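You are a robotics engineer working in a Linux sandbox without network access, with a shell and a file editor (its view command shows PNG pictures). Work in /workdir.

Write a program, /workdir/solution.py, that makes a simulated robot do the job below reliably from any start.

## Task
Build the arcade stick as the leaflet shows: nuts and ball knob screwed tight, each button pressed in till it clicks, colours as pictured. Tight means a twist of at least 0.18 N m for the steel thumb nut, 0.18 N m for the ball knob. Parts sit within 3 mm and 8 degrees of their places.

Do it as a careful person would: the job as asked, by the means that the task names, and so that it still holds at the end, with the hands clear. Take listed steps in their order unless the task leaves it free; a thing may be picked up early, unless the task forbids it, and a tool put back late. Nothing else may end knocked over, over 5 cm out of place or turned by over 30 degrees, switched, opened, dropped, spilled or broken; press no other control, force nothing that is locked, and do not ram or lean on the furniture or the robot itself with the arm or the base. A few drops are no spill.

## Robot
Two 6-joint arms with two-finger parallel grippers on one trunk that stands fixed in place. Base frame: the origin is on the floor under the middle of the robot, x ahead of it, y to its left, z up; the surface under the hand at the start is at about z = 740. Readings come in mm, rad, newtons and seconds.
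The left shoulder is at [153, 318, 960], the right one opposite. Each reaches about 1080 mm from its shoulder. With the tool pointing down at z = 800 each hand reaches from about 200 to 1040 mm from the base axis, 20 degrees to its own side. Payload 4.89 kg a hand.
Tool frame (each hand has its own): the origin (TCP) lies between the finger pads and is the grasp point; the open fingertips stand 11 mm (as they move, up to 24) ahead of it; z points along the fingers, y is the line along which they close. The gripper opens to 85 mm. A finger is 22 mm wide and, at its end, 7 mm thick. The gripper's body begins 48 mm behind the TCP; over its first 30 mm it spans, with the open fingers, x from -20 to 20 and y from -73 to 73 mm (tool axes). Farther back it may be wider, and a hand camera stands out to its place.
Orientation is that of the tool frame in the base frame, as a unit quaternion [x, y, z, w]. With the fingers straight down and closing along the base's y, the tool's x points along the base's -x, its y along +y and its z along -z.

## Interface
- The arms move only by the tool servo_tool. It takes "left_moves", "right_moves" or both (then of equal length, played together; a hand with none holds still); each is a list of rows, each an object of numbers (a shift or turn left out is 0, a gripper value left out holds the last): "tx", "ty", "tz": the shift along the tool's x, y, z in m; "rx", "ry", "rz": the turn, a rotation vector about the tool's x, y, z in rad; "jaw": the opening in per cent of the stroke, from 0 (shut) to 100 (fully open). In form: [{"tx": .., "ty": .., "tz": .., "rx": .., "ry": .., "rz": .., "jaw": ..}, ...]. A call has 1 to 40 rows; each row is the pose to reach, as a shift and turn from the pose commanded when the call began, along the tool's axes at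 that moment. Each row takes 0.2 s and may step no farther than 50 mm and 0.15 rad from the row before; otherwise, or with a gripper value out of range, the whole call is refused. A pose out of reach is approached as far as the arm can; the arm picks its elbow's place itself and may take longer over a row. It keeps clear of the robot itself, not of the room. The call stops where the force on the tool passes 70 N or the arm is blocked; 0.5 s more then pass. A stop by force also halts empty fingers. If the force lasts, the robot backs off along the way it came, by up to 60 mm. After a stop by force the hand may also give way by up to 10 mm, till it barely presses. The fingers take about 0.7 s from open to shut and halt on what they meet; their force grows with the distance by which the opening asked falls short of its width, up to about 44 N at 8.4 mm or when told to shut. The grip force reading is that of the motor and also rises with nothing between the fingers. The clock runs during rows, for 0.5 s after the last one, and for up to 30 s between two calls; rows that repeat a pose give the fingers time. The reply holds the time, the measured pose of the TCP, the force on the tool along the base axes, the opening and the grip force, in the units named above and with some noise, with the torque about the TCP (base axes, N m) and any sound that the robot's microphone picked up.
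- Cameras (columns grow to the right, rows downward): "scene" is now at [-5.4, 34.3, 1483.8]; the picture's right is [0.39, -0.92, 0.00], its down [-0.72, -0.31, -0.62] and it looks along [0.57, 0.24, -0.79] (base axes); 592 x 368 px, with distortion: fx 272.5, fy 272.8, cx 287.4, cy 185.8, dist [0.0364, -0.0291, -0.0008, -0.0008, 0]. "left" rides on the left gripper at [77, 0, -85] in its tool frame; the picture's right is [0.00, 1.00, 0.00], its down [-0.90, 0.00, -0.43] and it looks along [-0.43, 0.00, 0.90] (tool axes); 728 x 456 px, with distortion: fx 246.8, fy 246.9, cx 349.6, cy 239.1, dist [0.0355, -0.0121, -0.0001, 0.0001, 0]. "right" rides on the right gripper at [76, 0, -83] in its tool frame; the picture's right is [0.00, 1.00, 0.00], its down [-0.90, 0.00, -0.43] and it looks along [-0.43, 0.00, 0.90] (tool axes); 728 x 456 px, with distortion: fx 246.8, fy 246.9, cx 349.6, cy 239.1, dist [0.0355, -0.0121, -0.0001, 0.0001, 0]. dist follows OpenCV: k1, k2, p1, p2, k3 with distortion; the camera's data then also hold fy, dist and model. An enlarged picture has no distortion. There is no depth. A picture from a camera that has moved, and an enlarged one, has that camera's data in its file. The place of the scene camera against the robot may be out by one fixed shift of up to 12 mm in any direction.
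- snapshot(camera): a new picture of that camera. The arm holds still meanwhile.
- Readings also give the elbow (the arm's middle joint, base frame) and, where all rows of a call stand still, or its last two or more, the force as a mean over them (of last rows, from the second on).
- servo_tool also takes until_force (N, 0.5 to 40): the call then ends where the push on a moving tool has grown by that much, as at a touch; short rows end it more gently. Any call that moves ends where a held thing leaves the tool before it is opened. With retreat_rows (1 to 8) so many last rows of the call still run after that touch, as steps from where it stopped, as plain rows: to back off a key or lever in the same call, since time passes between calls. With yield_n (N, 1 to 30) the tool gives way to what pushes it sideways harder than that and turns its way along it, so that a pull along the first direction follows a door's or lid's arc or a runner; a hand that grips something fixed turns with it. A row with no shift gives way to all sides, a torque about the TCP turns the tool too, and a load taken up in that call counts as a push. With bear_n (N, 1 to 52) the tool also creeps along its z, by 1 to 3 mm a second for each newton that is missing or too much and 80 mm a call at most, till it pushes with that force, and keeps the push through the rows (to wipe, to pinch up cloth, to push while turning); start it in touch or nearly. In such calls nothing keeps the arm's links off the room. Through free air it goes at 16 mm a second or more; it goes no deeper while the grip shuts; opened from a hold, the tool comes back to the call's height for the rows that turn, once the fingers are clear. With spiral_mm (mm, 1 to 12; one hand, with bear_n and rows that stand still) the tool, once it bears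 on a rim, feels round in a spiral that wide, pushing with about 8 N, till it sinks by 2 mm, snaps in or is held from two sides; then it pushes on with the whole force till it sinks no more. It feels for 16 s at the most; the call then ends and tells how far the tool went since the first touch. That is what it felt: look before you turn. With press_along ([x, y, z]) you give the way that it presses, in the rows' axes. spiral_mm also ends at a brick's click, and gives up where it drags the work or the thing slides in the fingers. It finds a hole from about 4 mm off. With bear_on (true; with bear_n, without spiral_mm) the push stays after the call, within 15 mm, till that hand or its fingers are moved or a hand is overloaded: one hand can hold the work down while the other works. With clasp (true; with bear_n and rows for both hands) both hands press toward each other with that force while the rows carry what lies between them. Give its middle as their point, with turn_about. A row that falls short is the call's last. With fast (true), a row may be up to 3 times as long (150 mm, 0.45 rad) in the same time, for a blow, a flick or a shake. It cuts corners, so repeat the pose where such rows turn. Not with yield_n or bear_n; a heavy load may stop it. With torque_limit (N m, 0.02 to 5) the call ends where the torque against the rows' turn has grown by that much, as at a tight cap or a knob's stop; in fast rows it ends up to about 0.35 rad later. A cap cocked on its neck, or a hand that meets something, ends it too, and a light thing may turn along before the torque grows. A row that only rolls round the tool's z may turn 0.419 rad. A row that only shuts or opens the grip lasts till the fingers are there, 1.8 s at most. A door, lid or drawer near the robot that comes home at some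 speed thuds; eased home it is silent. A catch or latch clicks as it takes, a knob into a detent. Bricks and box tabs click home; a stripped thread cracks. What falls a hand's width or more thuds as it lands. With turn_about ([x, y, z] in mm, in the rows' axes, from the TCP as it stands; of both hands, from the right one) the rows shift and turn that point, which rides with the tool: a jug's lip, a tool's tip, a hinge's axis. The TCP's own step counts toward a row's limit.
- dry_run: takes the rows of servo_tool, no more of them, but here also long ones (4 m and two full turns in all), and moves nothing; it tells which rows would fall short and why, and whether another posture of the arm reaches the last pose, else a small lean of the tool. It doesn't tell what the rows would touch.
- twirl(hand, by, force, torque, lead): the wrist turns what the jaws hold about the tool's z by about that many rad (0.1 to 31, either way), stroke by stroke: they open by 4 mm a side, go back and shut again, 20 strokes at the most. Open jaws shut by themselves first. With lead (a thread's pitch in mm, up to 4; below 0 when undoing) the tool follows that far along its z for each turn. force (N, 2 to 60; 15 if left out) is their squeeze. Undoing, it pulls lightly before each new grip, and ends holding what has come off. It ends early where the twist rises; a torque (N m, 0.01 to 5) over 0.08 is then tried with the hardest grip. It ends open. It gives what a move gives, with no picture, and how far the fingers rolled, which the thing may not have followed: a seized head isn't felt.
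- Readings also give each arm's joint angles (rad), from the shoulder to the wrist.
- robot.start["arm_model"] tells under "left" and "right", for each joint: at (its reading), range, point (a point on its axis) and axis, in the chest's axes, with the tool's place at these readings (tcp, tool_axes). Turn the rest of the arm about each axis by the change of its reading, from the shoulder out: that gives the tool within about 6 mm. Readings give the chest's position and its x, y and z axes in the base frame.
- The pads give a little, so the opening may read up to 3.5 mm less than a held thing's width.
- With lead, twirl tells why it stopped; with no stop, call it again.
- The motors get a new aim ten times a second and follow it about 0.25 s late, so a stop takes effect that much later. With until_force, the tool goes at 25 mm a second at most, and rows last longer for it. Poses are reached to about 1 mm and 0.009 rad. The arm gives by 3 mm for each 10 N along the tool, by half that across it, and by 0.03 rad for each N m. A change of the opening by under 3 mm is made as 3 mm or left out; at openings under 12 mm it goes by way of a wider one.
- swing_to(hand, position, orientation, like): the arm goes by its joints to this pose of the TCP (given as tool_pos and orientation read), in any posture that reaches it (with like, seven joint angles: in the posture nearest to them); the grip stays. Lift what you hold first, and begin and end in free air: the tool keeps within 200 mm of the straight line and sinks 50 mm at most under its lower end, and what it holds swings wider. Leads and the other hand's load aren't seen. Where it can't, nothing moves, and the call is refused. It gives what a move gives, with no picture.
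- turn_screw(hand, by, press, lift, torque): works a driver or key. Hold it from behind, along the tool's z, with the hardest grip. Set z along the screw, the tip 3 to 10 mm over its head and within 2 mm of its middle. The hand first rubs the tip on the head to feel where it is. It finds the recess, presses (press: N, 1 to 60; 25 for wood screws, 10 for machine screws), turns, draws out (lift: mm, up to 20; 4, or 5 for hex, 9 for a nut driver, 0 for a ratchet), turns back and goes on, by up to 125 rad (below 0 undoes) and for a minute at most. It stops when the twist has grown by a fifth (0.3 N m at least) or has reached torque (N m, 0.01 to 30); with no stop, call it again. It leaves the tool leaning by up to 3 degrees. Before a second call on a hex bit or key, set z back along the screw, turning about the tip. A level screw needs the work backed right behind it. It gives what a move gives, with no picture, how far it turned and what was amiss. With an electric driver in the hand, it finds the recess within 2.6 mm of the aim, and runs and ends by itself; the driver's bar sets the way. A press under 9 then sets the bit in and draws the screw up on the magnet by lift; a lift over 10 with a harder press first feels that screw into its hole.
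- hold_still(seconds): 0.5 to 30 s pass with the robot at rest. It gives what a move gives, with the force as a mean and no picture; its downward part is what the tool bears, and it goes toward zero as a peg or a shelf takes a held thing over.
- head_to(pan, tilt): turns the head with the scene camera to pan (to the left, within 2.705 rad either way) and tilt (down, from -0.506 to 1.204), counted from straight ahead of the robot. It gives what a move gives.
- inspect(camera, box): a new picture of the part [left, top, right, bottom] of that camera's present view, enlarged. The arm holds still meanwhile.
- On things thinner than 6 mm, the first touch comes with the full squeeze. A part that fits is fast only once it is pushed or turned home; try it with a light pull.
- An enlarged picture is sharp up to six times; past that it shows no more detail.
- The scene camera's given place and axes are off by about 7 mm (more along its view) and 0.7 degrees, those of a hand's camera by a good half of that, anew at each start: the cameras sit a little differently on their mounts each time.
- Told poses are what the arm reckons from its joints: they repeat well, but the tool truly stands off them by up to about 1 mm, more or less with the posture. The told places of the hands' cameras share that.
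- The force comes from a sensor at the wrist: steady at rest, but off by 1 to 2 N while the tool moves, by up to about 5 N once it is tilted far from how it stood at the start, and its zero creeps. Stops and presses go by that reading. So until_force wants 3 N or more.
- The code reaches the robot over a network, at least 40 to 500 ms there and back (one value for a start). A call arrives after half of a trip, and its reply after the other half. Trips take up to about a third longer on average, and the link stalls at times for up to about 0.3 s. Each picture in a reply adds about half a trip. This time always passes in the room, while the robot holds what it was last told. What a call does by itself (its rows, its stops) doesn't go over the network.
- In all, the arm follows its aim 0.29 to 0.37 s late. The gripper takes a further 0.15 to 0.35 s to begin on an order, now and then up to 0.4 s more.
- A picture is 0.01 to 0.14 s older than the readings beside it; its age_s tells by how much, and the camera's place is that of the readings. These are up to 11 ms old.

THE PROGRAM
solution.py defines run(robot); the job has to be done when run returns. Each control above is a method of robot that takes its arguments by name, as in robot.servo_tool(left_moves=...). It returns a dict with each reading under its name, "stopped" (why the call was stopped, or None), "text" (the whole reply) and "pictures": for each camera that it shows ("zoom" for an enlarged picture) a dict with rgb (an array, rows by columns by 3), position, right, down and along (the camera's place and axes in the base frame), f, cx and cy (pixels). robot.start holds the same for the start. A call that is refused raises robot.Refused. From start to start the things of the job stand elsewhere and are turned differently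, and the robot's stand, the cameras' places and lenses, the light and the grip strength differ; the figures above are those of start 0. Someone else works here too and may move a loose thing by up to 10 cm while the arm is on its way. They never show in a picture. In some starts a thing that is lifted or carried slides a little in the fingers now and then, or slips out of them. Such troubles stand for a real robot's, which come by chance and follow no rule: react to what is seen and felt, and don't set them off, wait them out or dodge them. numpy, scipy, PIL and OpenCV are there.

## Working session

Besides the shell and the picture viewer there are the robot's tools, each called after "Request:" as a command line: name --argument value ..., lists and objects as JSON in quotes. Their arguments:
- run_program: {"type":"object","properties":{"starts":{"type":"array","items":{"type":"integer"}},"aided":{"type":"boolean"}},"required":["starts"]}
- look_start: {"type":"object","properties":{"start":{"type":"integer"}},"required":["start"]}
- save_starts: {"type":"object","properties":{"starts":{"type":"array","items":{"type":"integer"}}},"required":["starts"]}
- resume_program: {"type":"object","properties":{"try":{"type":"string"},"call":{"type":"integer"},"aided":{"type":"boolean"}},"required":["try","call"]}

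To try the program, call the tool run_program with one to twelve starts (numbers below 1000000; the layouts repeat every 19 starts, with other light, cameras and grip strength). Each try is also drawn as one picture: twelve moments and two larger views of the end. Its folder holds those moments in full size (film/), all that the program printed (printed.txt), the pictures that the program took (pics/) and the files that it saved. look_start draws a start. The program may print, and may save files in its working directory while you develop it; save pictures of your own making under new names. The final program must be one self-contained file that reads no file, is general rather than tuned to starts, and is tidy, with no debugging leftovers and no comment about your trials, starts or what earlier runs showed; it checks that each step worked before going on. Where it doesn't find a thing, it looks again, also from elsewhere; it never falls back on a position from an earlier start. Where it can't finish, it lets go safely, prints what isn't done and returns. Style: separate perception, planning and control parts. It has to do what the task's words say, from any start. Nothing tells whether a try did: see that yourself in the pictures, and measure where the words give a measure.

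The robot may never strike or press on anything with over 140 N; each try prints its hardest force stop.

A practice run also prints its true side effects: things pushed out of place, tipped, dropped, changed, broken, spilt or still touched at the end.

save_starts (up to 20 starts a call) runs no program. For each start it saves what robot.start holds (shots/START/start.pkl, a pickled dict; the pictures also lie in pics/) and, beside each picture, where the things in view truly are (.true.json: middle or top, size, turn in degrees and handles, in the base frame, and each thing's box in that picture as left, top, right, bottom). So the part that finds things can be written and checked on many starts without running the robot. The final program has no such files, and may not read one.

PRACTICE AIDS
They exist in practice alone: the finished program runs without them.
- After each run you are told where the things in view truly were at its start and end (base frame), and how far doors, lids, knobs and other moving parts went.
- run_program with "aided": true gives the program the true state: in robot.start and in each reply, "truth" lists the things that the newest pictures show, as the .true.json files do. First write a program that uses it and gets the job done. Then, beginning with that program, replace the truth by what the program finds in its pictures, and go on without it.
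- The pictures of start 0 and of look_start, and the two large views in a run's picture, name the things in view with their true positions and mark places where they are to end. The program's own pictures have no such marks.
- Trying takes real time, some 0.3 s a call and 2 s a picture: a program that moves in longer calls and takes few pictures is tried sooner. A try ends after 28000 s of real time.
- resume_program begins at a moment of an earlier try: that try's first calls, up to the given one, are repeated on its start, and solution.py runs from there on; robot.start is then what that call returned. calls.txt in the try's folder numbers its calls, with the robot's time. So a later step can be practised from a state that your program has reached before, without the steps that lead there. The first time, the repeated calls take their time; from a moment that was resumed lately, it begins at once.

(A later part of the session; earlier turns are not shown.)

```bash
cd /workdir && cat src/26_parts.py
```

```text
# ======================================================================================================================
# Perception: finding the parts and telling how they lie
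# ======================================================================================================================

HUES = {"red": lambda r, g, b: (r > 1.9 * g) & (r > 1.7 * b),
        "yellow": lambda r, g, b: (g > 1.9 * b) & (r > 0.8 * g) & (r < 1.7 * g),
        "green": lambda r, g, b: (g > 1.4 * r) & (g > 1.2 * b),
        "blue": lambda r, g, b: (b > 1.62 * g) & (b > 2.2 * r)}
GOOD_MATCH, FAIR_MATCH = 0.75, 0.45


def lying(tilts, count=12, spins=(0,)):
    return [turn(UP * a * 2 * np.pi / count) @ turn(EY * tilt * DEG) @ turn(UP * spin * DEG)
            for tilt in tilts for a in range(count if tilt % 180 else 1) for spin in spins]


def stable_tilts(kind):
    """The tilts in degrees at which a part rests on level ground."""
    return {LEVER: (0, 36, 95), NUT: (0, 90, 180), SLEEVE: (0, 90), WASHER: (0,), BALL: (0,)}.get(kind, (0, 84, 180))


def attitudes(kind):
    """The ways a part may lie: the usual ones, and the others."""
    if kind is LEVER:
        return lying([0], spins=range(0, 180, 5)), lying([20, 36], 36, (0, 90)) + lying([95], 24, (0, 90))
    leaning = {NUT: [25, 55, 125], SLEEVE: [30, 60], WASHER: [20, 40], BALL: []}.get(kind, [22, 45, 65, 125])
    return lying([0]), lying(stable_tilts(kind)[1:], 24) + lying(leaning)


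def resting(shape, rotation, ground, view, pixel):
    """The pose of a shape that lies on level ground with its middle at that pixel."""
    height = ground - ((shape.hull - shape.middle) @ rotation[2]).min()
    return pose(view.on_level(pixel, height) - rotation @ shape.middle, rotation)


def settle(kind, frame, views, reaches=(2, 1.2, 0.7), sink=0.4):
    """Fits a part that lies on the table to the pictures. One that stands on end keeps its attitude."""
    shape = kind.shape
    if abs(frame[2, 2]) > 0.9999:
        return fit(shape, frame, views, reaches, (5, 5, sink), (1e-3, 1e-3, 0.1 if kind is LEVER else 1e-3))
    ground = apply(frame, shape.hull)[:, 2].min()
    for stage in (reaches[:2], reaches[1:]):
        frame = resting(shape, frame[:3, :3], ground, views[0], views[0].project(apply(frame, shape.middle)))
        frame = fit(shape, frame, views, stage, (5, 5, 2 * sink), (0.2, 0.2, 0.2))
    return frame


def sharp_edges(view):
    """The pixels that lie on sharp edges, and the way each edge runs. The soft edges of shadows are left out."""
    image, tensors = np.sqrt(view.rgb.astype(np.float32) + 8), []
    for blur in (1.1, 3.3):
        gx, gy = (cv2.Sobel(cv2.GaussianBlur(image, (0, 0), blur), cv2.CV_32F, dx, 1 - dx, scale=1 / 8) for dx in (1, 0))
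        tensors.append(((gx * gx).sum(2), (gx * gy).sum(2), (gy * gy).sum(2)))
    (xx, xy, yy), coarse = tensors
    across, slope = 0.5 * np.arctan2(2 * xy, xx - yy), np.hypot(xx - yy, 2 * xy) ** 0.5
    sharpness = (slope - np.sqrt(coarse[0] + coarse[2])) / (np.median(np.sqrt(xx + yy)) + 0.02)
    ridges = cv2.Canny(*(np.clip(3000 * slope * part(across), -3e4, 3e4).astype(np.int16) for part in (np.cos, np.sin)), 1, 2, L2gradient=True)
    _, chains = cv2.connectedComponents(((ridges > 0) & (sharpness > 2.0)).astype(np.uint8))
    rows, columns = np.nonzero(np.isin(chains, chains[sharpness > 3.5]) & (chains > 0))
    return np.stack([columns, rows], 1), np.stack([-np.sin(across[rows, columns]), np.cos(across[rows, columns])], 1)


def agreement(pixels, ways, other_pixels, other_ways, slack, gap):
    """For each bit of a curve, from 0 to 1, how well it lies on another curve whose bits are up to gap apart."""
    if len(other_pixels) == 0:
        return np.zeros(len(pixels))
    features = [np.column_stack([p, 4 * w[:, 0] * w[:, 1], 2 * (w[:, 0] ** 2 - w[:, 1] ** 2)]) for p, w in ((pixels, ways), (other_pixels, other_ways))]
    nearest = cKDTree(features[1]).query(features[0])[1]
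    offset, way = pixels - other_pixels[nearest], other_ways[nearest]
    aside = offset[:, 0] * way[:, 1] - offset[:, 1] * way[:, 0]
    return np.exp(-0.5 * (aside / slack) ** 2) * (abs((offset * way).sum(1)) < gap) * (abs((ways * way).sum(1)) > 0.82)


class Finder:
    """Explains the edges and colours of one picture by parts."""

    LEVEL, CELL, BINS, SPAN = 770.0, 0.8, 8, 330.0

    def __init__(self, view, room):
        self.view, self.room = view, room
        r, g, b = np.moveaxis(cv2.GaussianBlur(view.rgb.astype(np.float32), (0, 0), 1.2) + 4, -1, 0)
        self.hues = {name: test(r, g, b) for name, test in HUES.items()}
        self.light = (r + g + b) / 3
        self.free = self.open_table()
        self.origin = view.on_level(view.size / 2, self.LEVEL)[:2] - self.SPAN
        self.pixels, self.ways = sharp_edges(view)
        self.keep(self.within(self.free))
        known = self.on_board_edge()
        self.background = self.pixels[known], self.ways[known]
        self.keep(~known)
        self.closeness = None

    def within(self, mask):
        return mask[self.pixels[:, 1], self.pixels[:, 0]]

    def keep(self, chosen):
        self.pixels, self.ways = self.pixels[chosen], self.ways[chosen]

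    def open_table(self):
        """The pixels that show the mat or the board."""
        view, room = self.view, self.room
        points = view.on_level(np.stack(np.meshgrid(*(np.arange(1.5, size, 4) for size in view.size)), -1), TABLE_Z)
        local = room.on_board(points)
        free = ((local[..., :2] > room.MAT[0]) & (local[..., :2] < room.MAT[1])).all(-1) & (unit(view.eye - points)[..., 2] > 0.4)
        free &= view.shows(points.reshape(-1, 3), -5).reshape(free.shape)
        free = cv2.erode(cv2.resize(free.astype(np.uint8), tuple(view.size), interpolation=cv2.INTER_NEAREST), np.ones((5, 5), np.uint8)) > 0
        free &= ~view.silhouette([room.leaflet_points()], 3)
        for shape, frame in room.case_solids():
            free &= ~view.covered_by(shape, frame, 2.5)
        return free

    def on_board_edge(self):
        """Which edges are those of the board and of the shadow at its foot."""
        found = np.zeros(len(self.pixels), bool)
        to_board = inverse(fit(BOARD, self.room.board, [self.view], (5, 3), (2, 2, 0.05), (1e-3, 1e-3, 0.004)))
        for z in (BOARD_Z, BOARD_Z - 4, BOARD_Z - 8, TABLE_Z):
            local, ahead = (apply(to_board, self.view.on_level(p, z))[:, :2] for p in (self.pixels, self.pixels + self.ways))
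            outside, near = box_distance(local, *BOARD.box[:, :2]), abs(abs(local) - BOARD.box[1, :2]) < 7
            found |= (outside > -2.5) & (outside < (6 if z == TABLE_Z else 2.5)) & (near & (abs(unit(ahead - local)) < 0.3)).any(1)
        return found

    def cells(self, points):
        """Where the eye's rays through these points meet the finder's grid."""
        ray = points - self.view.eye
        return ((self.view.eye + ray * (self.LEVEL - self.view.eye[2]) / ray[..., 2:])[..., :2] - self.origin) / self.CELL

    def bins(self, start, end):
        return np.round(np.arctan2(*(end - start).T[::-1]) * self.BINS / np.pi).astype(int) % self.BINS

    def closeness_maps(self):
        """For each direction, how close each cell of the grid lies to an edge that runs that way."""
        cells, ahead = (self.cells(self.view.on_level(p, self.LEVEL)) for p in (self.pixels, self.pixels + self.ways))
        bins, (x, y), size = self.bins(cells, ahead), np.round(cells).astype(int).T, int(2 * self.SPAN / self.CELL)
        maps = np.zeros((self.BINS, size, size), np.float32)
        steps = [(np.exp(-0.5 * (np.hypot(i, j) * self.CELL / 1.2) ** 2) * weight, i, j, aside)
                 for i in range(-3, 4) for j in range(-3, 4) for aside, weight in ((0, 1), (-1, 0.7), (1, 0.7))]
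        for value, i, j, aside in sorted(steps):
            maps[(bins + aside) % self.BINS, np.clip(x + i, 0, size - 1), np.clip(y + j, 0, size - 1)] = value
        return maps

    def slide(self, shape, frame, reach):
        """Slides a shape over the table to where its outline meets most edges. Gives the share that does, and the pose."""
        points, tangents = shape.outline(apply(inverse(frame), self.view.eye))
        stride = 1 + len(points) // 90
        points, tangents = apply(frame, points[::stride]), tangents[::stride] @ frame[:3, :3].T
        cells, span, step = self.cells(points), int(reach / self.CELL), 1 + int(reach > 25)
        bins, corner = self.bins(cells, self.cells(points + tangents)), np.round(cells).astype(int) - span
        inside = ((corner >= 0) & (corner + 2 * span < self.closeness.shape[1])).all(1)
        if not inside.any():
            return 0.0, frame
        windows = np.lib.stride_tricks.sliding_window_view(self.closeness, (2 * span + 1,) * 2, (1, 2))[..., ::step, ::step]
        shares = windows[bins[inside], corner[inside, 0], corner[inside, 1]].sum(0) / len(points)
        best = np.unravel_index(shares.argmax(), shares.shape)
        scale = (apply(frame, shape.middle)[2] - self.view.eye[2]) / (self.LEVEL - self.view.eye[2])
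        return float(shares[best]), shifted(frame, np.append((np.array(best) * step - span) * self.CELL * scale, 0))

    def grounds(self, kind, pixel, reach):
        """The heights at which a part seen at this pixel may stand."""
        edge = box_distance(self.room.on_board(self.view.on_level(pixel, BOARD_Z + 10))[:2], *BOARD.box[:, :2])
        levels = [BOARD_Z] * bool(edge < reach + 12) + [TABLE_Z] * bool(edge > -reach - 12)
        return levels + [BOARD_Z + STAND_TOP] * (kind is WASHER and BOARD_Z in levels)

    def judge(self, kind, frame):
        """The part in that pose, with the share of its outline that shows as edges and the length of edge that it explains."""
        view, thing = self.view, Thing(kind, frame)
        points, tangents = visible_outline(kind.shape, frame, view)
        pixels, scale = view.project(points), view.pixel_size(thing.middle)
        ways, slack = unit(view.project(points + 0.1 * tangents) - pixels), max(0.65 / scale, 1.2)
        shown = self.free[pixels[:, 1].astype(int), pixels[:, 0].astype(int)] & (agreement(pixels, ways, *self.background, 2, 2.5) < 0.5)
        if shown.sum() > max(10, 0.5 * len(points)):
            near = (abs(self.pixels - pixels.mean(0)) < np.ptp(pixels, axis=0)).all(1)
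            edges = self.pixels[near], self.ways[near]
            thing.score = float(agreement(pixels[shown], ways[shown], *edges, slack, 2.5).mean())
            thing.evidence = thing.score * scale * float(agreement(*edges, pixels, ways, slack, 1 + 2.2 / scale).sum())
        return thing

    def likelihood(self, thing):
        """A weight for the way a part lies: it leans only where there is something to lean on."""
        if thing.tilt < DEG or thing.kind is BALL:
            return 0.8 if thing.kind is WASHER and thing.frame[2, 3] < BOARD_Z + STAND_TOP / 2 else 1.0
        if min(abs(thing.tilt / DEG - tilt) for tilt in stable_tilts(thing.kind)) < 8:
            return 0.85 if thing.tilt < 150 * DEG else 0.75
        step = abs(box_distance(self.room.on_board(thing.middle)[:2], *BOARD.box[:, :2]))
        return 0.75 if min(step, CASE.distance(apply(inverse(self.room.case), thing.middle))) < thing.kind.shape.radius + 8 else 0.55

    def looks_right(self, thing):
        """Whether a part has the colour of its kind, shows well enough, and neither floats nor is sunk into the board."""
        shape, view = thing.kind.shape, self.view
        hull, covered = apply(thing.frame, shape.hull), view.covered_by(shape, thing.frame)
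        if (covered & self.free).sum() < 0.6 * covered.sum() or view.shows(hull).mean() < 0.7:
            return False
        if not -3 < self.room.ground_distance(hull).min() < 3 + STAND_TOP * (thing.kind is WASHER):
            return False
        shares = {colour: mask[covered & self.free].mean() for colour, mask in self.hues.items()}
        if thing.kind.colour in HUES:
            return shares[thing.kind.colour] >= max(0.2, *shares.values())
        around = view.covered_by(shape, thing.frame, 12) & ~view.covered_by(shape, thing.frame, 3)
        contrast = np.median(self.light[covered]) / np.median(self.light[around])
        return max(shares.values()) < 0.25 and {"white": contrast > 0.9, "black": contrast < 1.5}.get(thing.kind.colour, True)

    def explain(self, kinds, pixel, extent, length):
        """The part that best explains a patch of edges with this middle, extent and length, or None."""
        found = []
        for unusual in (0, 1):
            for kind in kinds:
                if kind is LEVER and unusual and extent < 70:
                    continue
                reach = float(np.clip(abs(extent / 2 - kind.shape.radius) + kind.shape.radius / 4 + 6, 10, 70))
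                tries = [self.slide(kind.shape, resting(kind.shape, rotation, ground, self.view, pixel), reach)
                         for rotation in attitudes(kind)[unusual] for ground in self.grounds(kind, pixel, reach)]
                for share, frame in sorted(tries, key=lambda item: -item[0])[:6 if unusual else 3]:
                    if share > 0.28:
                        frame = settle(kind, self.slide(kind.shape, frame, 4)[1], [self.view], (3, 2, 1.2, 0.7)[kind is not LEVER:])
                        thing = self.judge(kind, frame)
                        thing.evidence *= self.likelihood(thing)
                        if thing.score > FAIR_MATCH and thing.evidence > 2.2 * kind.shape.radius and self.looks_right(thing):
                            found.append(thing)
            found.sort(key=lambda thing: -thing.evidence)
            if found and found[0].score > GOOD_MATCH and found[0].evidence > 0.55 * length:
                break
        return found[0] if found else None

    def patches(self):
        """The clusters of edges that are big enough for a part, the biggest first: their edges, middle and extent."""
        mask = np.zeros(self.free.shape, np.uint8)
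        mask[self.pixels[:, 1], self.pixels[:, 0]] = 1
        labels = cv2.connectedComponents(cv2.dilate(mask, np.ones((7, 7), np.uint8)))[1]
        labels = self.within(labels)
        counts = np.bincount(labels)
        for label in np.argsort(-counts)[:(counts > 30).sum()]:
            pixels = self.pixels[labels == label].astype(np.float32)
            middle, radius = cv2.minEnclosingCircle(pixels)
            scale = self.view.pixel_size(self.view.on_level(np.array(middle), self.LEVEL))
            if min(cv2.minAreaRect(pixels)[1]) * scale > 11.5 and len(pixels) * scale > 40:
                yield labels == label, np.array(middle), 2 * radius * scale

    def suspects(self, patch, extent):
        """The kinds whose size and colour fit a patch of edges."""
        inside = cv2.fillConvexPoly(np.zeros(self.free.shape, np.uint8), cv2.convexHull(self.pixels[patch].astype(np.int32)), 1) > 0
        shares = {colour: mask[inside & self.free].mean() for colour, mask in self.hues.items()}
        plain = sum(shares.values()) < 0.35 or extent > 62
        return [kind for kind in KINDS if extent > min(kind.shape.radius, 20) and (shares[kind.colour] > 0.04 if kind.colour in HUES else plain)]

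    def parts(self, near=None, within=0.0):
        """The parts that the picture shows, and what else stands there; if asked, only those near a point."""
        things, others, rest = [], [], copy.copy(self)
        rest.closeness = rest.closeness_maps()
        while True:
            patch, pixel, extent = next(rest.patches(), (None, None, None))
            if patch is None:
                return things + [other for other in others if all(thing.distance(other.middle) > 20 for thing in things)]
            point, thing = self.view.on_level(pixel, BOARD_Z + 10), None
            length = patch.sum() * self.view.pixel_size(point)
            wanted = near is None or norm((point - near)[:2]) < within + extent / 2
            if wanted:
                thing = rest.explain(rest.suspects(patch, extent), pixel, extent, length)
            covered = thing and self.view.covered_by(thing.kind.shape, thing.frame, 2.5)
            if thing and rest.within(covered)[patch].any():
                things.append(self.rated(thing))
                rest.free = rest.free & ~covered
                rest.keep(~rest.within(covered))
                rest.closeness = rest.closeness_maps()
                continue
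            if wanted and 18 < extent < 70 and length > 2.2 * extent:
                others.append(Thing(UNKNOWN, resting(UNKNOWN.shape, np.eye(3), float(self.room.ground(point)), self.view, pixel)))
            rest.keep(~patch)

    def shown_share(self, thing):
        covered = self.view.covered_by(thing.kind.shape, thing.frame)
        return (covered & self.free).sum() / max(covered.sum(), 1) * self.view.shows(apply(thing.frame, thing.kind.shape.hull)).mean()

    def rated(self, thing):
        """The part with the trust it deserves, and for a ball the way its hole faces."""
        if thing.kind is BALL:
            thing.frame = with_hole(thing.frame, [self.view], self.room)
        thing.trust = thing.score * self.likelihood(thing) ** 0.5 * self.shown_share(thing) - 0.3 * self.view.pixel_size(thing.middle) + 0.15
        return thing

    def shows_nothing_at(self, thing):
        edges = self.within(self.view.covered_by(thing.kind.shape, thing.frame, 2)).sum() * self.view.pixel_size(thing.middle)
        return self.shown_share(thing) > 0.8 and edges < 2.2 * thing.kind.shape.radius

    def overlap(self, a, b):
        """Whether two sightings claim the same bit of the picture or of the table."""
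        if min(a.distance(b.middle), b.distance(a.middle)) < 3:
            return True
        masks = [self.view.covered_by(thing.kind.shape, thing.frame) for thing in (a, b)]
        return norm(a.middle - b.middle) < 90 and (masks[0] & masks[1]).sum() > 0.5 * max(min(mask.sum() for mask in masks), 50)

    def revised(self, known, **where):
        """A list of sightings, brought up to date by this picture."""
        known = [thing for thing in known if thing.kind is STAND or not self.shows_nothing_at(thing)]
        for thing in self.parts(**where):
            rivals = [other for other in known if norm(thing.middle - other.middle) < 90 and self.overlap(thing, other)]
            stands = [other for other in rivals if other.kind is STAND]
            if (thing.kind is WASHER or not stands) and all(thing.trust > other.trust - 0.12 for other in rivals):
                known = [other for other in known if other not in rivals or other in stands] + [thing]
        return known


def with_hole(frame, views, room):
    """The pose of a ball, turned so that its hole lies where a picture shows it."""
    shape, sightings = BALL.shape, []
    centre = apply(frame, shape.middle)
    for view in views:
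        scale = view.pixel_size(centre)
        disc = lambda mm: cv2.getStructuringElement(cv2.MORPH_ELLIPSE, (int(mm / scale) | 1,) * 2)
        inside = cv2.erode(view.covered_by(shape, frame).astype(np.uint8), disc(2.5)) > 0
        red = cv2.GaussianBlur(view.rgb[..., 0].astype(np.float32), (0, 0), 0.8) + 4
        matt = cv2.morphologyEx(red, cv2.MORPH_OPEN, disc(1.5)) * inside
        around = cv2.morphologyEx(np.where(inside, matt, cv2.dilate(matt, disc(3))), cv2.MORPH_CLOSE, disc(8))
        dark = (red < 0.75 * np.minimum(around, cv2.medianBlur(view.rgb[..., 0].copy(), int(11 / scale) | 1) + 4.0)) & inside
        _, _, stats, middles = cv2.connectedComponentsWithStats(dark.astype(np.uint8))
        sightings += [(area * scale ** 2, view, middle) for area, middle in zip(stats[1:, 4], middles[1:]) if 4 < area * scale ** 2 < 45]
    if not sightings:
        return frame
    _, view, pixel = max(sightings, key=lambda sighting: sighting[0])
    ray = view.ray(pixel)
    aside = view.eye + ray * (ray @ (centre - view.eye)) - centre
    foot = aside - ray * np.sqrt(max(shape.middle[2] ** 2 - aside @ aside, 0))
    return resting(shape, turn(swing(UP, -unit(foot))), float(room.ground(centre)), view, view.project(centre))


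def confirm(thing, finders):
    """The part as two pictures together show it, or None where they do not agree."""
    views, results = [finder.view for finder in finders], []
    for guess in [thing] + [other for other in finders[-1].parts(thing.middle, 12) if other.kind is not UNKNOWN and finders[-1].overlap(thing, other)]:
        frame = fit(guess.kind.shape, guess.frame, views, (6, 4), (6, 6, 8), (1e-3, 1e-3, 1e-3))
        frame = settle(guess.kind, frame, views, sink=4)
        verdicts = [finder.judge(guess.kind, frame) for finder in finders]
        result = Thing(guess.kind, frame, min(v.score for v in verdicts), sum(v.evidence for v in verdicts), thing.trust)
        if result.score > FAIR_MATCH - 0.05:
            results.append(result)
    return max(results, key=lambda result: result.evidence * finders[0].likelihood(result), default=None)
```

```bash
cd /workdir && cat src/30_plan.py
```

```text
# ======================================================================================================================
# Planning: what the arm can reach, what is in its way, and the poses to look, take and put from
# ======================================================================================================================

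DOWN = np.diag([-1.0, 1.0, -1.0])
CAMERA = np.array([77.0, 0, -85])
LOOK = np.array([-np.sin(8 * DEG), 0, np.cos(8 * DEG)])
APPROACH, RELEASE, STEEPEST = 50.0, 6.0, 62 * DEG


def tool_axes(yaw, lean=np.zeros(3)):
    """Fingers down, the camera on the side away from yaw, and then leant by a rotation vector."""
    return turn(lean) @ turn(UP * yaw) @ DOWN


def yaw_and_lean(tool):
    lean = swing(-UP, tool[:3, 2])
    return yaw_of(turn(-lean) @ tool[:3, :3] @ DOWN), lean


def leg(start, goal, long_way=False, step=45.0, turn_step=0.125):
    """Evenly spaced poses from just after start up to goal."""
    (yaw0, lean0), (yaw1, lean1) = yaw_and_lean(start), yaw_and_lean(goal)
    spin = wrapped(yaw1 - yaw0)
    spin -= long_way * np.sign(spin) * 2 * np.pi
    shift = goal[:3, 3] - start[:3, 3]
    count = int(max(1, np.ceil(norm(shift) / step), np.ceil((abs(spin) + norm(lean1 - lean0)) / turn_step)))
    return [pose(start[:3, 3] + shift * s, tool_axes(yaw0 + spin * s, lean0 + (lean1 - lean0) * s)) for s in np.arange(1, count + 1) / count]


def hand_points(opening):
    """Points on the hand in the tool frame, and the room that each of them needs."""
    fingers = np.vstack([box_surface(low, high, 6 if i < 4 else 10) for i, (low, high) in enumerate(finger_boxes(opening))])
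    bulk = np.vstack([box_surface(low, high, 20) for low, high in (
        ((-20, -73, -100), (20, 73, -42)), ((-55, -17, -120), (-30, 17, -83)), ((30, -15, -115), (97, 15, -83)))])
    return np.vstack([fingers, bulk]), np.concatenate([np.zeros(len(fingers)), np.full(len(bulk), 5.0)])


class Kinematics:
    """An arm whose shoulder turns about the vertical and carries a plane two-link chain with an offset wrist."""

    ELBOW_RANGE, TWIST_LIMIT = (0.25, 2.85), 2.97
    RADII = np.array([40, 44, 46, 48, 46, 46, 52, 48, 52, 50, 48, 48, 48, 50, 52, 70, 70]) + 12.0

    def __init__(self, model, chest):
        points, axes = np.array(model["point"]) + chest, np.array(model["axis"])
        self.shoulder = points[0]
        self.upper_offset, self.fore_offset, self.hand_offset = (points[[1, 4, 5]] - self.shoulder) @ axes[1]
        self.upper, self.fore = norm(np.cross(points[3] - points[1], axes[1])), norm(points[4] - points[3])
        self.link = (points[6] - points[5]) @ axes[5]
        self.hand = (np.array(model["tcp"]) + chest - points[5]) @ -axes[6]

    def solve(self, tools, margin=0.0):
        """For each tool pose: whether it is in reach, the last joint's angle, and the centres of spheres that cover the arm."""
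        tcp, x, y, z = (tools[:, :3, i] for i in (3, 0, 1, 2))
        hub = tcp - self.hand * z
        out = hub - self.shoulder
        bearing = np.arctan2(out[:, 1], out[:, 0]) - np.arcsin(np.clip(self.hand_offset / norm(out[:, :2]), -1, 1))
        ahead = np.stack([np.cos(bearing), np.sin(bearing), 0 * bearing], 1)
        side = np.cross(UP, ahead)
        link = unit(np.cross(z, side))
        inner = hub - self.link * link
        reach, rise = ((inner - self.shoulder) * ahead).sum(1), inner[:, 2] - self.shoulder[2]
        bend = np.arccos(np.clip((reach ** 2 + rise ** 2 - self.upper ** 2 - self.fore ** 2) / (2 * self.upper * self.fore), -1, 1))
        lift = np.arctan2(reach, rise) - np.arctan2(self.fore * np.sin(bend), self.upper + self.fore * np.cos(bend))
        twist = np.arctan2(-(y * link).sum(1), -(x * link).sum(1))
        elbow = self.shoulder + self.upper * (np.sin(lift)[:, None] * ahead + np.cos(lift)[:, None] * UP) + self.fore_offset * side
        wrist = inner + (self.fore_offset - self.hand_offset) * side
        forearm = [wrist + (elbow - wrist) * share for share in (0.15, 0.3, 0.45, 0.6, 0.8)]
        centres = np.stack([tcp - z * back for back in (115, 150, 190, 242, 280)]
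                           + [(hub + inner) / 2, inner, (inner + wrist) / 2, wrist, wrist + 25 * side] + forearm
                           + [elbow, elbow + (self.upper_offset - self.fore_offset) * side], 1)
        ends = np.stack([tcp + 85 * x - 99 * z, tcp - 60 * z, tcp], 1)
        folded = (norm(ends[:, :, None] - centres[:, None, 8:]) - self.RADII[8:] < np.array([[20], [60], [40]]) + 60 * margin).any((1, 2))
        reached = ((bend > self.ELBOW_RANGE[0] + margin) & (bend < self.ELBOW_RANGE[1] - margin) & (abs(twist) < self.TWIST_LIMIT - margin)
                   & (reach > 50 + 200 * margin) & (abs((z * side).sum(1)) < 0.94 - margin / 2) & (z[:, 2] < -0.25) & ~folded)
        return reached, twist, centres


class Room:
    """What stands on and around the table. The fixed things are measured from the middle of the board."""

    WALL_AHEAD, WALL_LEFT, MAT = 380.0, 580.0, np.array([[-384.0, -585.0], [359.0, 564.0]])
    SILL, CLUTTER = ((330, -410, 810), (500, 320, 870)), ((-400, -1500, 700), (400, -570, 800))
    LEAFLET_FOOT, LEAFLET_DEPTH, LEAFLET_TOP = (172.0, 0, -7.5), 165.0, 262.0
    GROUND_GIVE = 1.5

    def __init__(self, board, case):
        self.board, self.case = board, case
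        self.leaflet, self.leaflet_doubt = board @ pose(self.LEAFLET_FOOT), np.array([25.0, 100.0])
        self.loose, self.fitted = [], []

    def on_board(self, points):
        """The points as measured from the middle of the board, with their true heights."""
        return apply(inverse(self.board), points) + UP * self.board[2, 3]

    def ground(self, points):
        local = self.on_board(points)
        return np.where((abs(local[..., :2]) < BOARD.box[1, :2]).all(-1), BOARD_Z, TABLE_Z)

    def ground_distance(self, points):
        return np.minimum(points[..., 2] - TABLE_Z, box_distance(apply(inverse(self.board), points), BOARD.box[0] - 50 * UP, BOARD.box[1]))

    def leaflet_distance(self, points):
        x, y, z = np.moveaxis(apply(inverse(self.leaflet), points), -1, 0)
        face = (x + self.leaflet_doubt[0]) * SHEET_ON_FOOT[0, 2] + z * SHEET_ON_FOOT[2, 2]
        return np.max([face, abs(y) - SHEET.box[1, 1] - self.leaflet_doubt[1], z - self.LEAFLET_TOP], 0)

    def leaflet_points(self):
        """Points that fill the space of the leaflet and its prop."""
        slope = SHEET_ON_FOOT[0, 0] / SHEET_ON_FOOT[2, 0]
        return apply(self.leaflet, [(x, y, z) for z in np.linspace(-5, self.LEAFLET_TOP, 12) for x in (slope * z, self.LEAFLET_DEPTH)
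                                    for y in np.linspace(-1, 1, 9) * SHEET.box[1, 1]])

    def case_solids(self):
        return ([(CASE, self.case)] + [(STUD, self.case @ pose((*stud, 0))) for stud in STUDS]
                + [(place.kind.shape, self.case @ place.frame) for place in self.fitted])

    def distance(self, points, ignore=None, horizon=30.0, ground=True):
        """How far each point is from the nearest solid, up to a horizon."""
        flat = points.reshape(-1, 3)
        local = self.on_board(flat)
        gaps = np.min([self.leaflet_distance(flat), self.WALL_AHEAD - local[:, 0], self.WALL_LEFT - local[:, 1], box_distance(local, *self.SILL),
                       box_distance(local, *self.CLUTTER)] + [self.ground_distance(flat) + self.GROUND_GIVE] * ground, 0)
        low = np.flatnonzero(flat[:, 2] < self.case[2, 3] + 80 + horizon)
        for shape, frame in self.case_solids() + [(t.kind.shape, t.frame) for t in self.loose if t is not ignore]:
            near = low[norm(flat[low] - frame[:3, 3]) < np.hypot(shape.radius, shape.height) + horizon]
            if len(near):
                gaps[near] = np.minimum(gaps[near], shape.distance(apply(inverse(frame), flat[near])))
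        return np.minimum(gaps, horizon).reshape(points.shape[:-1])

    def screen(self):
        """The case as something that blocks the view."""
        return self.case, CASE.box - [15 * UP, UP]

    def hides(self, points, eye):
        frame, box = self.screen()
        return behind_box(apply(inverse(frame), points), apply(inverse(frame), eye), *box)


@dataclass
class Grip:
    """A way to take a part: the tool's pose and the opening on the way there, and the tilt to put it down at if it cannot be fitted so."""
    tool: np.ndarray
    hold: Hold
    opening: float
    cost: float
    put_tilt: float = None


class Planner:
    """Chooses poses and paths for the working arm."""

    def __init__(self, kinematics, room):
        self.kinematics, self.room = kinematics, room

    def clearance(self, tools, opening, load=None, ignore=None, margin=0.12):
        """For each tool pose the least gap between the room and the arm with what it holds; minus infinity out of reach."""
        tools = np.asarray(tools)
        reached, _, centres = self.kinematics.solve(tools, margin)
        gaps = np.full(len(tools), -np.inf)
        points, needs = hand_points(opening)
        if load is not None:
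            points, needs = np.vstack([points, apply(load.frame, load.kind.shape.hull)]), np.pad(needs, (0, len(load.kind.shape.hull)))
        if reached.any():
            world = points @ tools[reached, :3, :3].transpose(0, 2, 1) + tools[reached, None, :3, 3]
            gaps[reached] = np.minimum((self.room.distance(world, ignore) - needs).min(1),
                                       (self.room.distance(centres[reached], ignore, 110) - self.kinematics.RADII).min(1))
        return gaps

    def effort(self, start, tools):
        """A rough measure of the time from one pose to others."""
        tools = np.asarray(tools)
        twists = self.kinematics.solve(np.concatenate([[start], tools]))[1]
        return norm(tools[:, :3, 3] - start[:3, 3]) / 2000 + abs(twists[1:] - twists[0]) / 12

    def route(self, start, goal, opening, load=None):
        """Poses that lead from start to goal, as low and as straight as the room allows."""
        ends = np.clip(self.clearance([start, goal], opening, load, margin=-0.1), -8, None)
        top, centre = max(start[2, 3], goal[2, 3]), self.kinematics.shoulder + 430 * EX
        for rise, pull in ((None, 0), (0, 0), (30, 0), (70, 0), (130, 0), (70, 120), (150, 120), (230, 0), (230, 200)):
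            stops = [start, goal] if rise is None else [
                shifted(end, UP * (top + rise - end[2, 3]) + pull * unit((centre - end[:3, 3]) * [1, 1, 0])) for end in (start, goal)]
            for long_way in (False, True):
                legs = [(start, stops[0], False), (*stops, long_way), (stops[1], goal, False)]
                legs = [(a, b, way) for a, b, way in legs if not np.allclose(a, b, atol=1e-3)] or [(start, goal, False)]
                fine = np.array([p for a, b, way in legs for p in leg(a, b, way, 20)])
                reached, twists, _ = self.kinematics.solve(np.concatenate([[start], fine]))
                if not reached[1:].all() or (abs(np.diff(twists)) > 0.6).any():
                    continue
                wanted = np.min([np.full(len(fine), 16)] + [gap + 0.2 * norm(fine[:, :3, 3] - end[:3, 3]) for gap, end in zip(ends, (start, goal))], 0)
                if (self.clearance(fine, opening, load, margin=0) > wanted - 0.5).all():
                    return [p for a, b, way in legs for p in leg(a, b, way)]
        raise Trouble("there is no clear path for the hand")

    def viewpoint(self, start, target, distance, sight=UP, yaw=None, opening=60):
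        """A tool pose whose camera sees the target from about that direction, and with about that yaw."""
        base = swing(UP, sight)
        leans = [np.zeros(3)] + [heading(a * np.pi / 4) * tilt * DEG for tilt in (13, 26, 40) for a in range(8)]
        yaws = np.arange(12) * np.pi / 6 + (yaw_and_lean(start)[0] if yaw is None else yaw)
        rotations = np.array([turn(base) @ turn(lean) for lean in leans])[:, None] @ np.array([tool_axes(y) for y in yaws])
        rotations = rotations.reshape(-1, 3, 3)
        tools = np.array([pose(target - rotation @ (CAMERA + distance * LOOK), rotation) for rotation in rotations])
        costs = np.repeat(norm(np.array(leans)), len(yaws)) * 2 + self.effort(start, tools)
        if yaw is not None:
            costs += np.tile(abs(wrapped(yaws - yaw)), len(leans))
        for batch in np.array_split(np.argsort(costs), 10):
            for tool in tools[batch][self.clearance(tools[batch], opening) > 20]:
                if not self.room.hides(target[None], apply(tool, CAMERA))[0]:
                    return tool
        raise Trouble("there is no place to look from")

    def grips(self, start, thing, hold, pitches, put_tilt=None):
        """The ways to take a part with the fingers leaning by one of these angles against its axis."""
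        axis = thing.frame[:3, 2]
        coaxial = turn(swing(UP, axis)) @ tool_axes(np.arctan2(axis[1], axis[0]) if thing.tilt > DEG else yaw_of(thing.frame))
        rotations = np.array([coaxial @ turn(UP * a * np.pi / 12) @ turn(EY * pitch) for a in range(24) for pitch in pitches])
        rotations = rotations[rotations[:, 2, 2] < -np.cos(STEEPEST)]
        contact, found = apply(thing.frame, UP * hold.height), []
        for share, spare, price in ((1, 16, 0), (1, 8, 0.25), (0.6, 12, 0.6), (0.8, 4.5, 0.9), (0.3, 12, 1.2), (0.4, 4.5, 1.6)):
            tools = np.array([pose(contact - r[:, 2] * (fingertip(hold.width) - share * hold.depth), r) for r in rotations]).reshape(-1, 4, 4)
            if len(tools) == 0 or len(found) > 30:
                break
            least = Room.GROUND_GIVE + 0.1
            gaps = np.where(self.clearance(tools, hold.width + 4) > least, 30.0, 0.0)
            for back in (0, 10, 25, APPROACH):
                fine = gaps > least
                if fine.any():
                    gaps[fine] = np.minimum(gaps[fine], self.clearance([along(tool, -back) for tool in tools[fine]], hold.width + spare, ignore=thing))
            hidden = [self.room.hides(thing.middle[None] - 8 * UP, apply(along(tool, -APPROACH), CAMERA))[0] for tool in tools]
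            costs = price + self.effort(start, tools) + 1.5 * np.clip(1 - gaps / 7, 0, 1) + 3 * (1 + tools[:, 2, 2]) + hidden
            if put_tilt is not None:
                costs += 3 * (1 - np.cos(np.arccos(np.clip(-tools[:, :3, 2] @ axis, -1, 1)) - put_tilt * DEG))
            found += [Grip(tool, hold, hold.width + spare, cost, put_tilt) for tool, cost, gap in zip(tools, costs, gaps) if gap > least]
        return found

    def pick(self, start, thing, place):
        """How to take a part: so that it can be fitted at once, or else so that it can be put down in a better way."""
        kind, tilt = thing.kind, thing.tilt / DEG
        if tilt < (30 if kind is not BALL else 1):
            for grip in sorted(self.grips(start, thing, kind.holds[0], [0]), key=lambda grip: grip.cost)[:12]:
                if self.seat(grip.tool, held(thing, grip.tool), grip.hold, place) is not None:
                    return grip
        lying_tilt = 75 if kind is BALL else next((t for t in stable_tilts(kind) if 80 < t < 100), None)
        for put_tilt in [0] * (tilt < 112) + [lying_tilt] * (lying_tilt is not None and tilt > 40):
            pitches = [pitch * DEG for pitch in range(-165, 180, 15) if abs(abs(pitch) - put_tilt) * DEG < STEEPEST]
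            grips = [grip for hold in kind.holds for grip in self.grips(start, thing, hold, pitches, put_tilt)]
            for grip in sorted(grips, key=lambda grip: grip.cost)[:12]:
                if self.put_down(grip.tool, held(thing, grip.tool), grip.hold, put_tilt, thing) is not None:
                    return grip
        raise Trouble(f"the {kind.name} lies where the fingers cannot take it")

    def spots(self, kind, near, ignore):
        """Free level spots that are handy for the arm, the best first."""
        local = np.stack(np.meshgrid(np.arange(-260, 131, 20.0), np.arange(-440, 441, 20.0), [0.0]), -1).reshape(-1, 3)
        points = apply(self.room.board, local)
        points[:, 2] = self.room.ground(points)
        gaps = self.room.distance(points + 15 * UP, ignore, 160, ground=False) - kind.shape.radius
        steps = abs(box_distance(local[:, :2], *BOARD.box[:, :2])) - min(kind.shape.radius, 32)
        reach = norm((points - self.kinematics.shoulder)[:, :2])
        costs = np.maximum(abs(reach - 560) - 110, 0) / 150 + norm(points - near) / 600 - np.minimum(gaps, 90) / 60 - np.minimum(steps, 45) / 60
        return points[[i for i in np.argsort(costs) if gaps[i] > 25 and steps[i] > 8]]

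    def put_down(self, start, load, hold, tilt, ignore=None, spot=None):
        """The tool pose that lays the held part on a free spot at that tilt, or None."""
        shape = load.kind.shape
        rotations = np.array(lying([tilt], 12, range(0, 360, 15)))
        rotations = rotations[(rotations @ load.frame[:3, :3].T)[:, 2, 2] < -np.cos(STEEPEST)]
        for spot in self.spots(load.kind, start[:3, 3], ignore)[:60:5] if spot is None else [spot]:
            frames = [pose(spot - r @ shape.middle - UP * ((shape.hull - shape.middle) @ r[2]).min(), r) for r in rotations]
            tools = np.array([frame @ inverse(load.frame) for frame in frames]).reshape(-1, 4, 4)
            if len(tools) == 0:
                break
            gaps = np.min([self.clearance(tools, hold.width, ignore=ignore)]
                          + [self.clearance([along(tool, -back) for tool in tools], hold.width + 14, ignore=ignore) for back in (0, APPROACH)], 0)
            if gaps.max() > Room.GROUND_GIVE + 0.5:
                costs = self.effort(start, tools) + 3 * (1 + tools[:, 2, 2]) + np.clip(1 - gaps / 10, 0, 1) + 99 * (gaps <= Room.GROUND_GIVE + 0.5)
                return tools[np.argmin(costs)]
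        return None

    def seat(self, start, load, hold, place, keep_yaw=False):
        """The tool pose that has the held part as deep in its place as the fingers can go, or None."""
        goal = self.room.case @ place.frame
        spins = np.array([0, np.pi]) if place.kind is LEVER else yaw_of(inverse(goal) @ start @ load.frame) + np.arange(24) * np.pi / 12
        tools = np.array([goal @ level((0, 0, 0), spin) @ inverse(load.frame) for spin in spins])
        if keep_yaw:
            tools = tools[[np.argmax(tools[:, :3, 0] @ start[:3, 0])]]
        rises = np.arange(0, place.caught - place.z - 1, 1.5)
        options = np.array([shifted(tool, goal[:3, 2] * rise) for tool in tools for rise in rises])
        above = self.clearance([shifted(tool, goal[:3, 2] * (place.entry - place.z + 25)) for tool in tools], hold.width, margin=0.12 * (not keep_yaw))
        gaps = np.minimum(self.clearance(options, hold.width + RELEASE, margin=0.12 * (not keep_yaw)), np.repeat(above, len(rises)))
        off_panel = norm(apply(inverse(self.room.case), options[:, :3, 3] + options[:, :3, 0] * CAMERA[0])[:, :2])
        costs = np.tile(rises, len(tools)) / 8 + 1.5 * np.clip(1 - gaps / 4, 0, 1) + self.effort(start, options) + off_panel / 300
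        return options[np.argmin(costs + 99 * (gaps < 1))] if gaps.max() >= 1 else None


def held(thing, tool):
    """A part as it sits in the fingers."""
    return Thing(thing.kind, inverse(tool) @ thing.frame)
```

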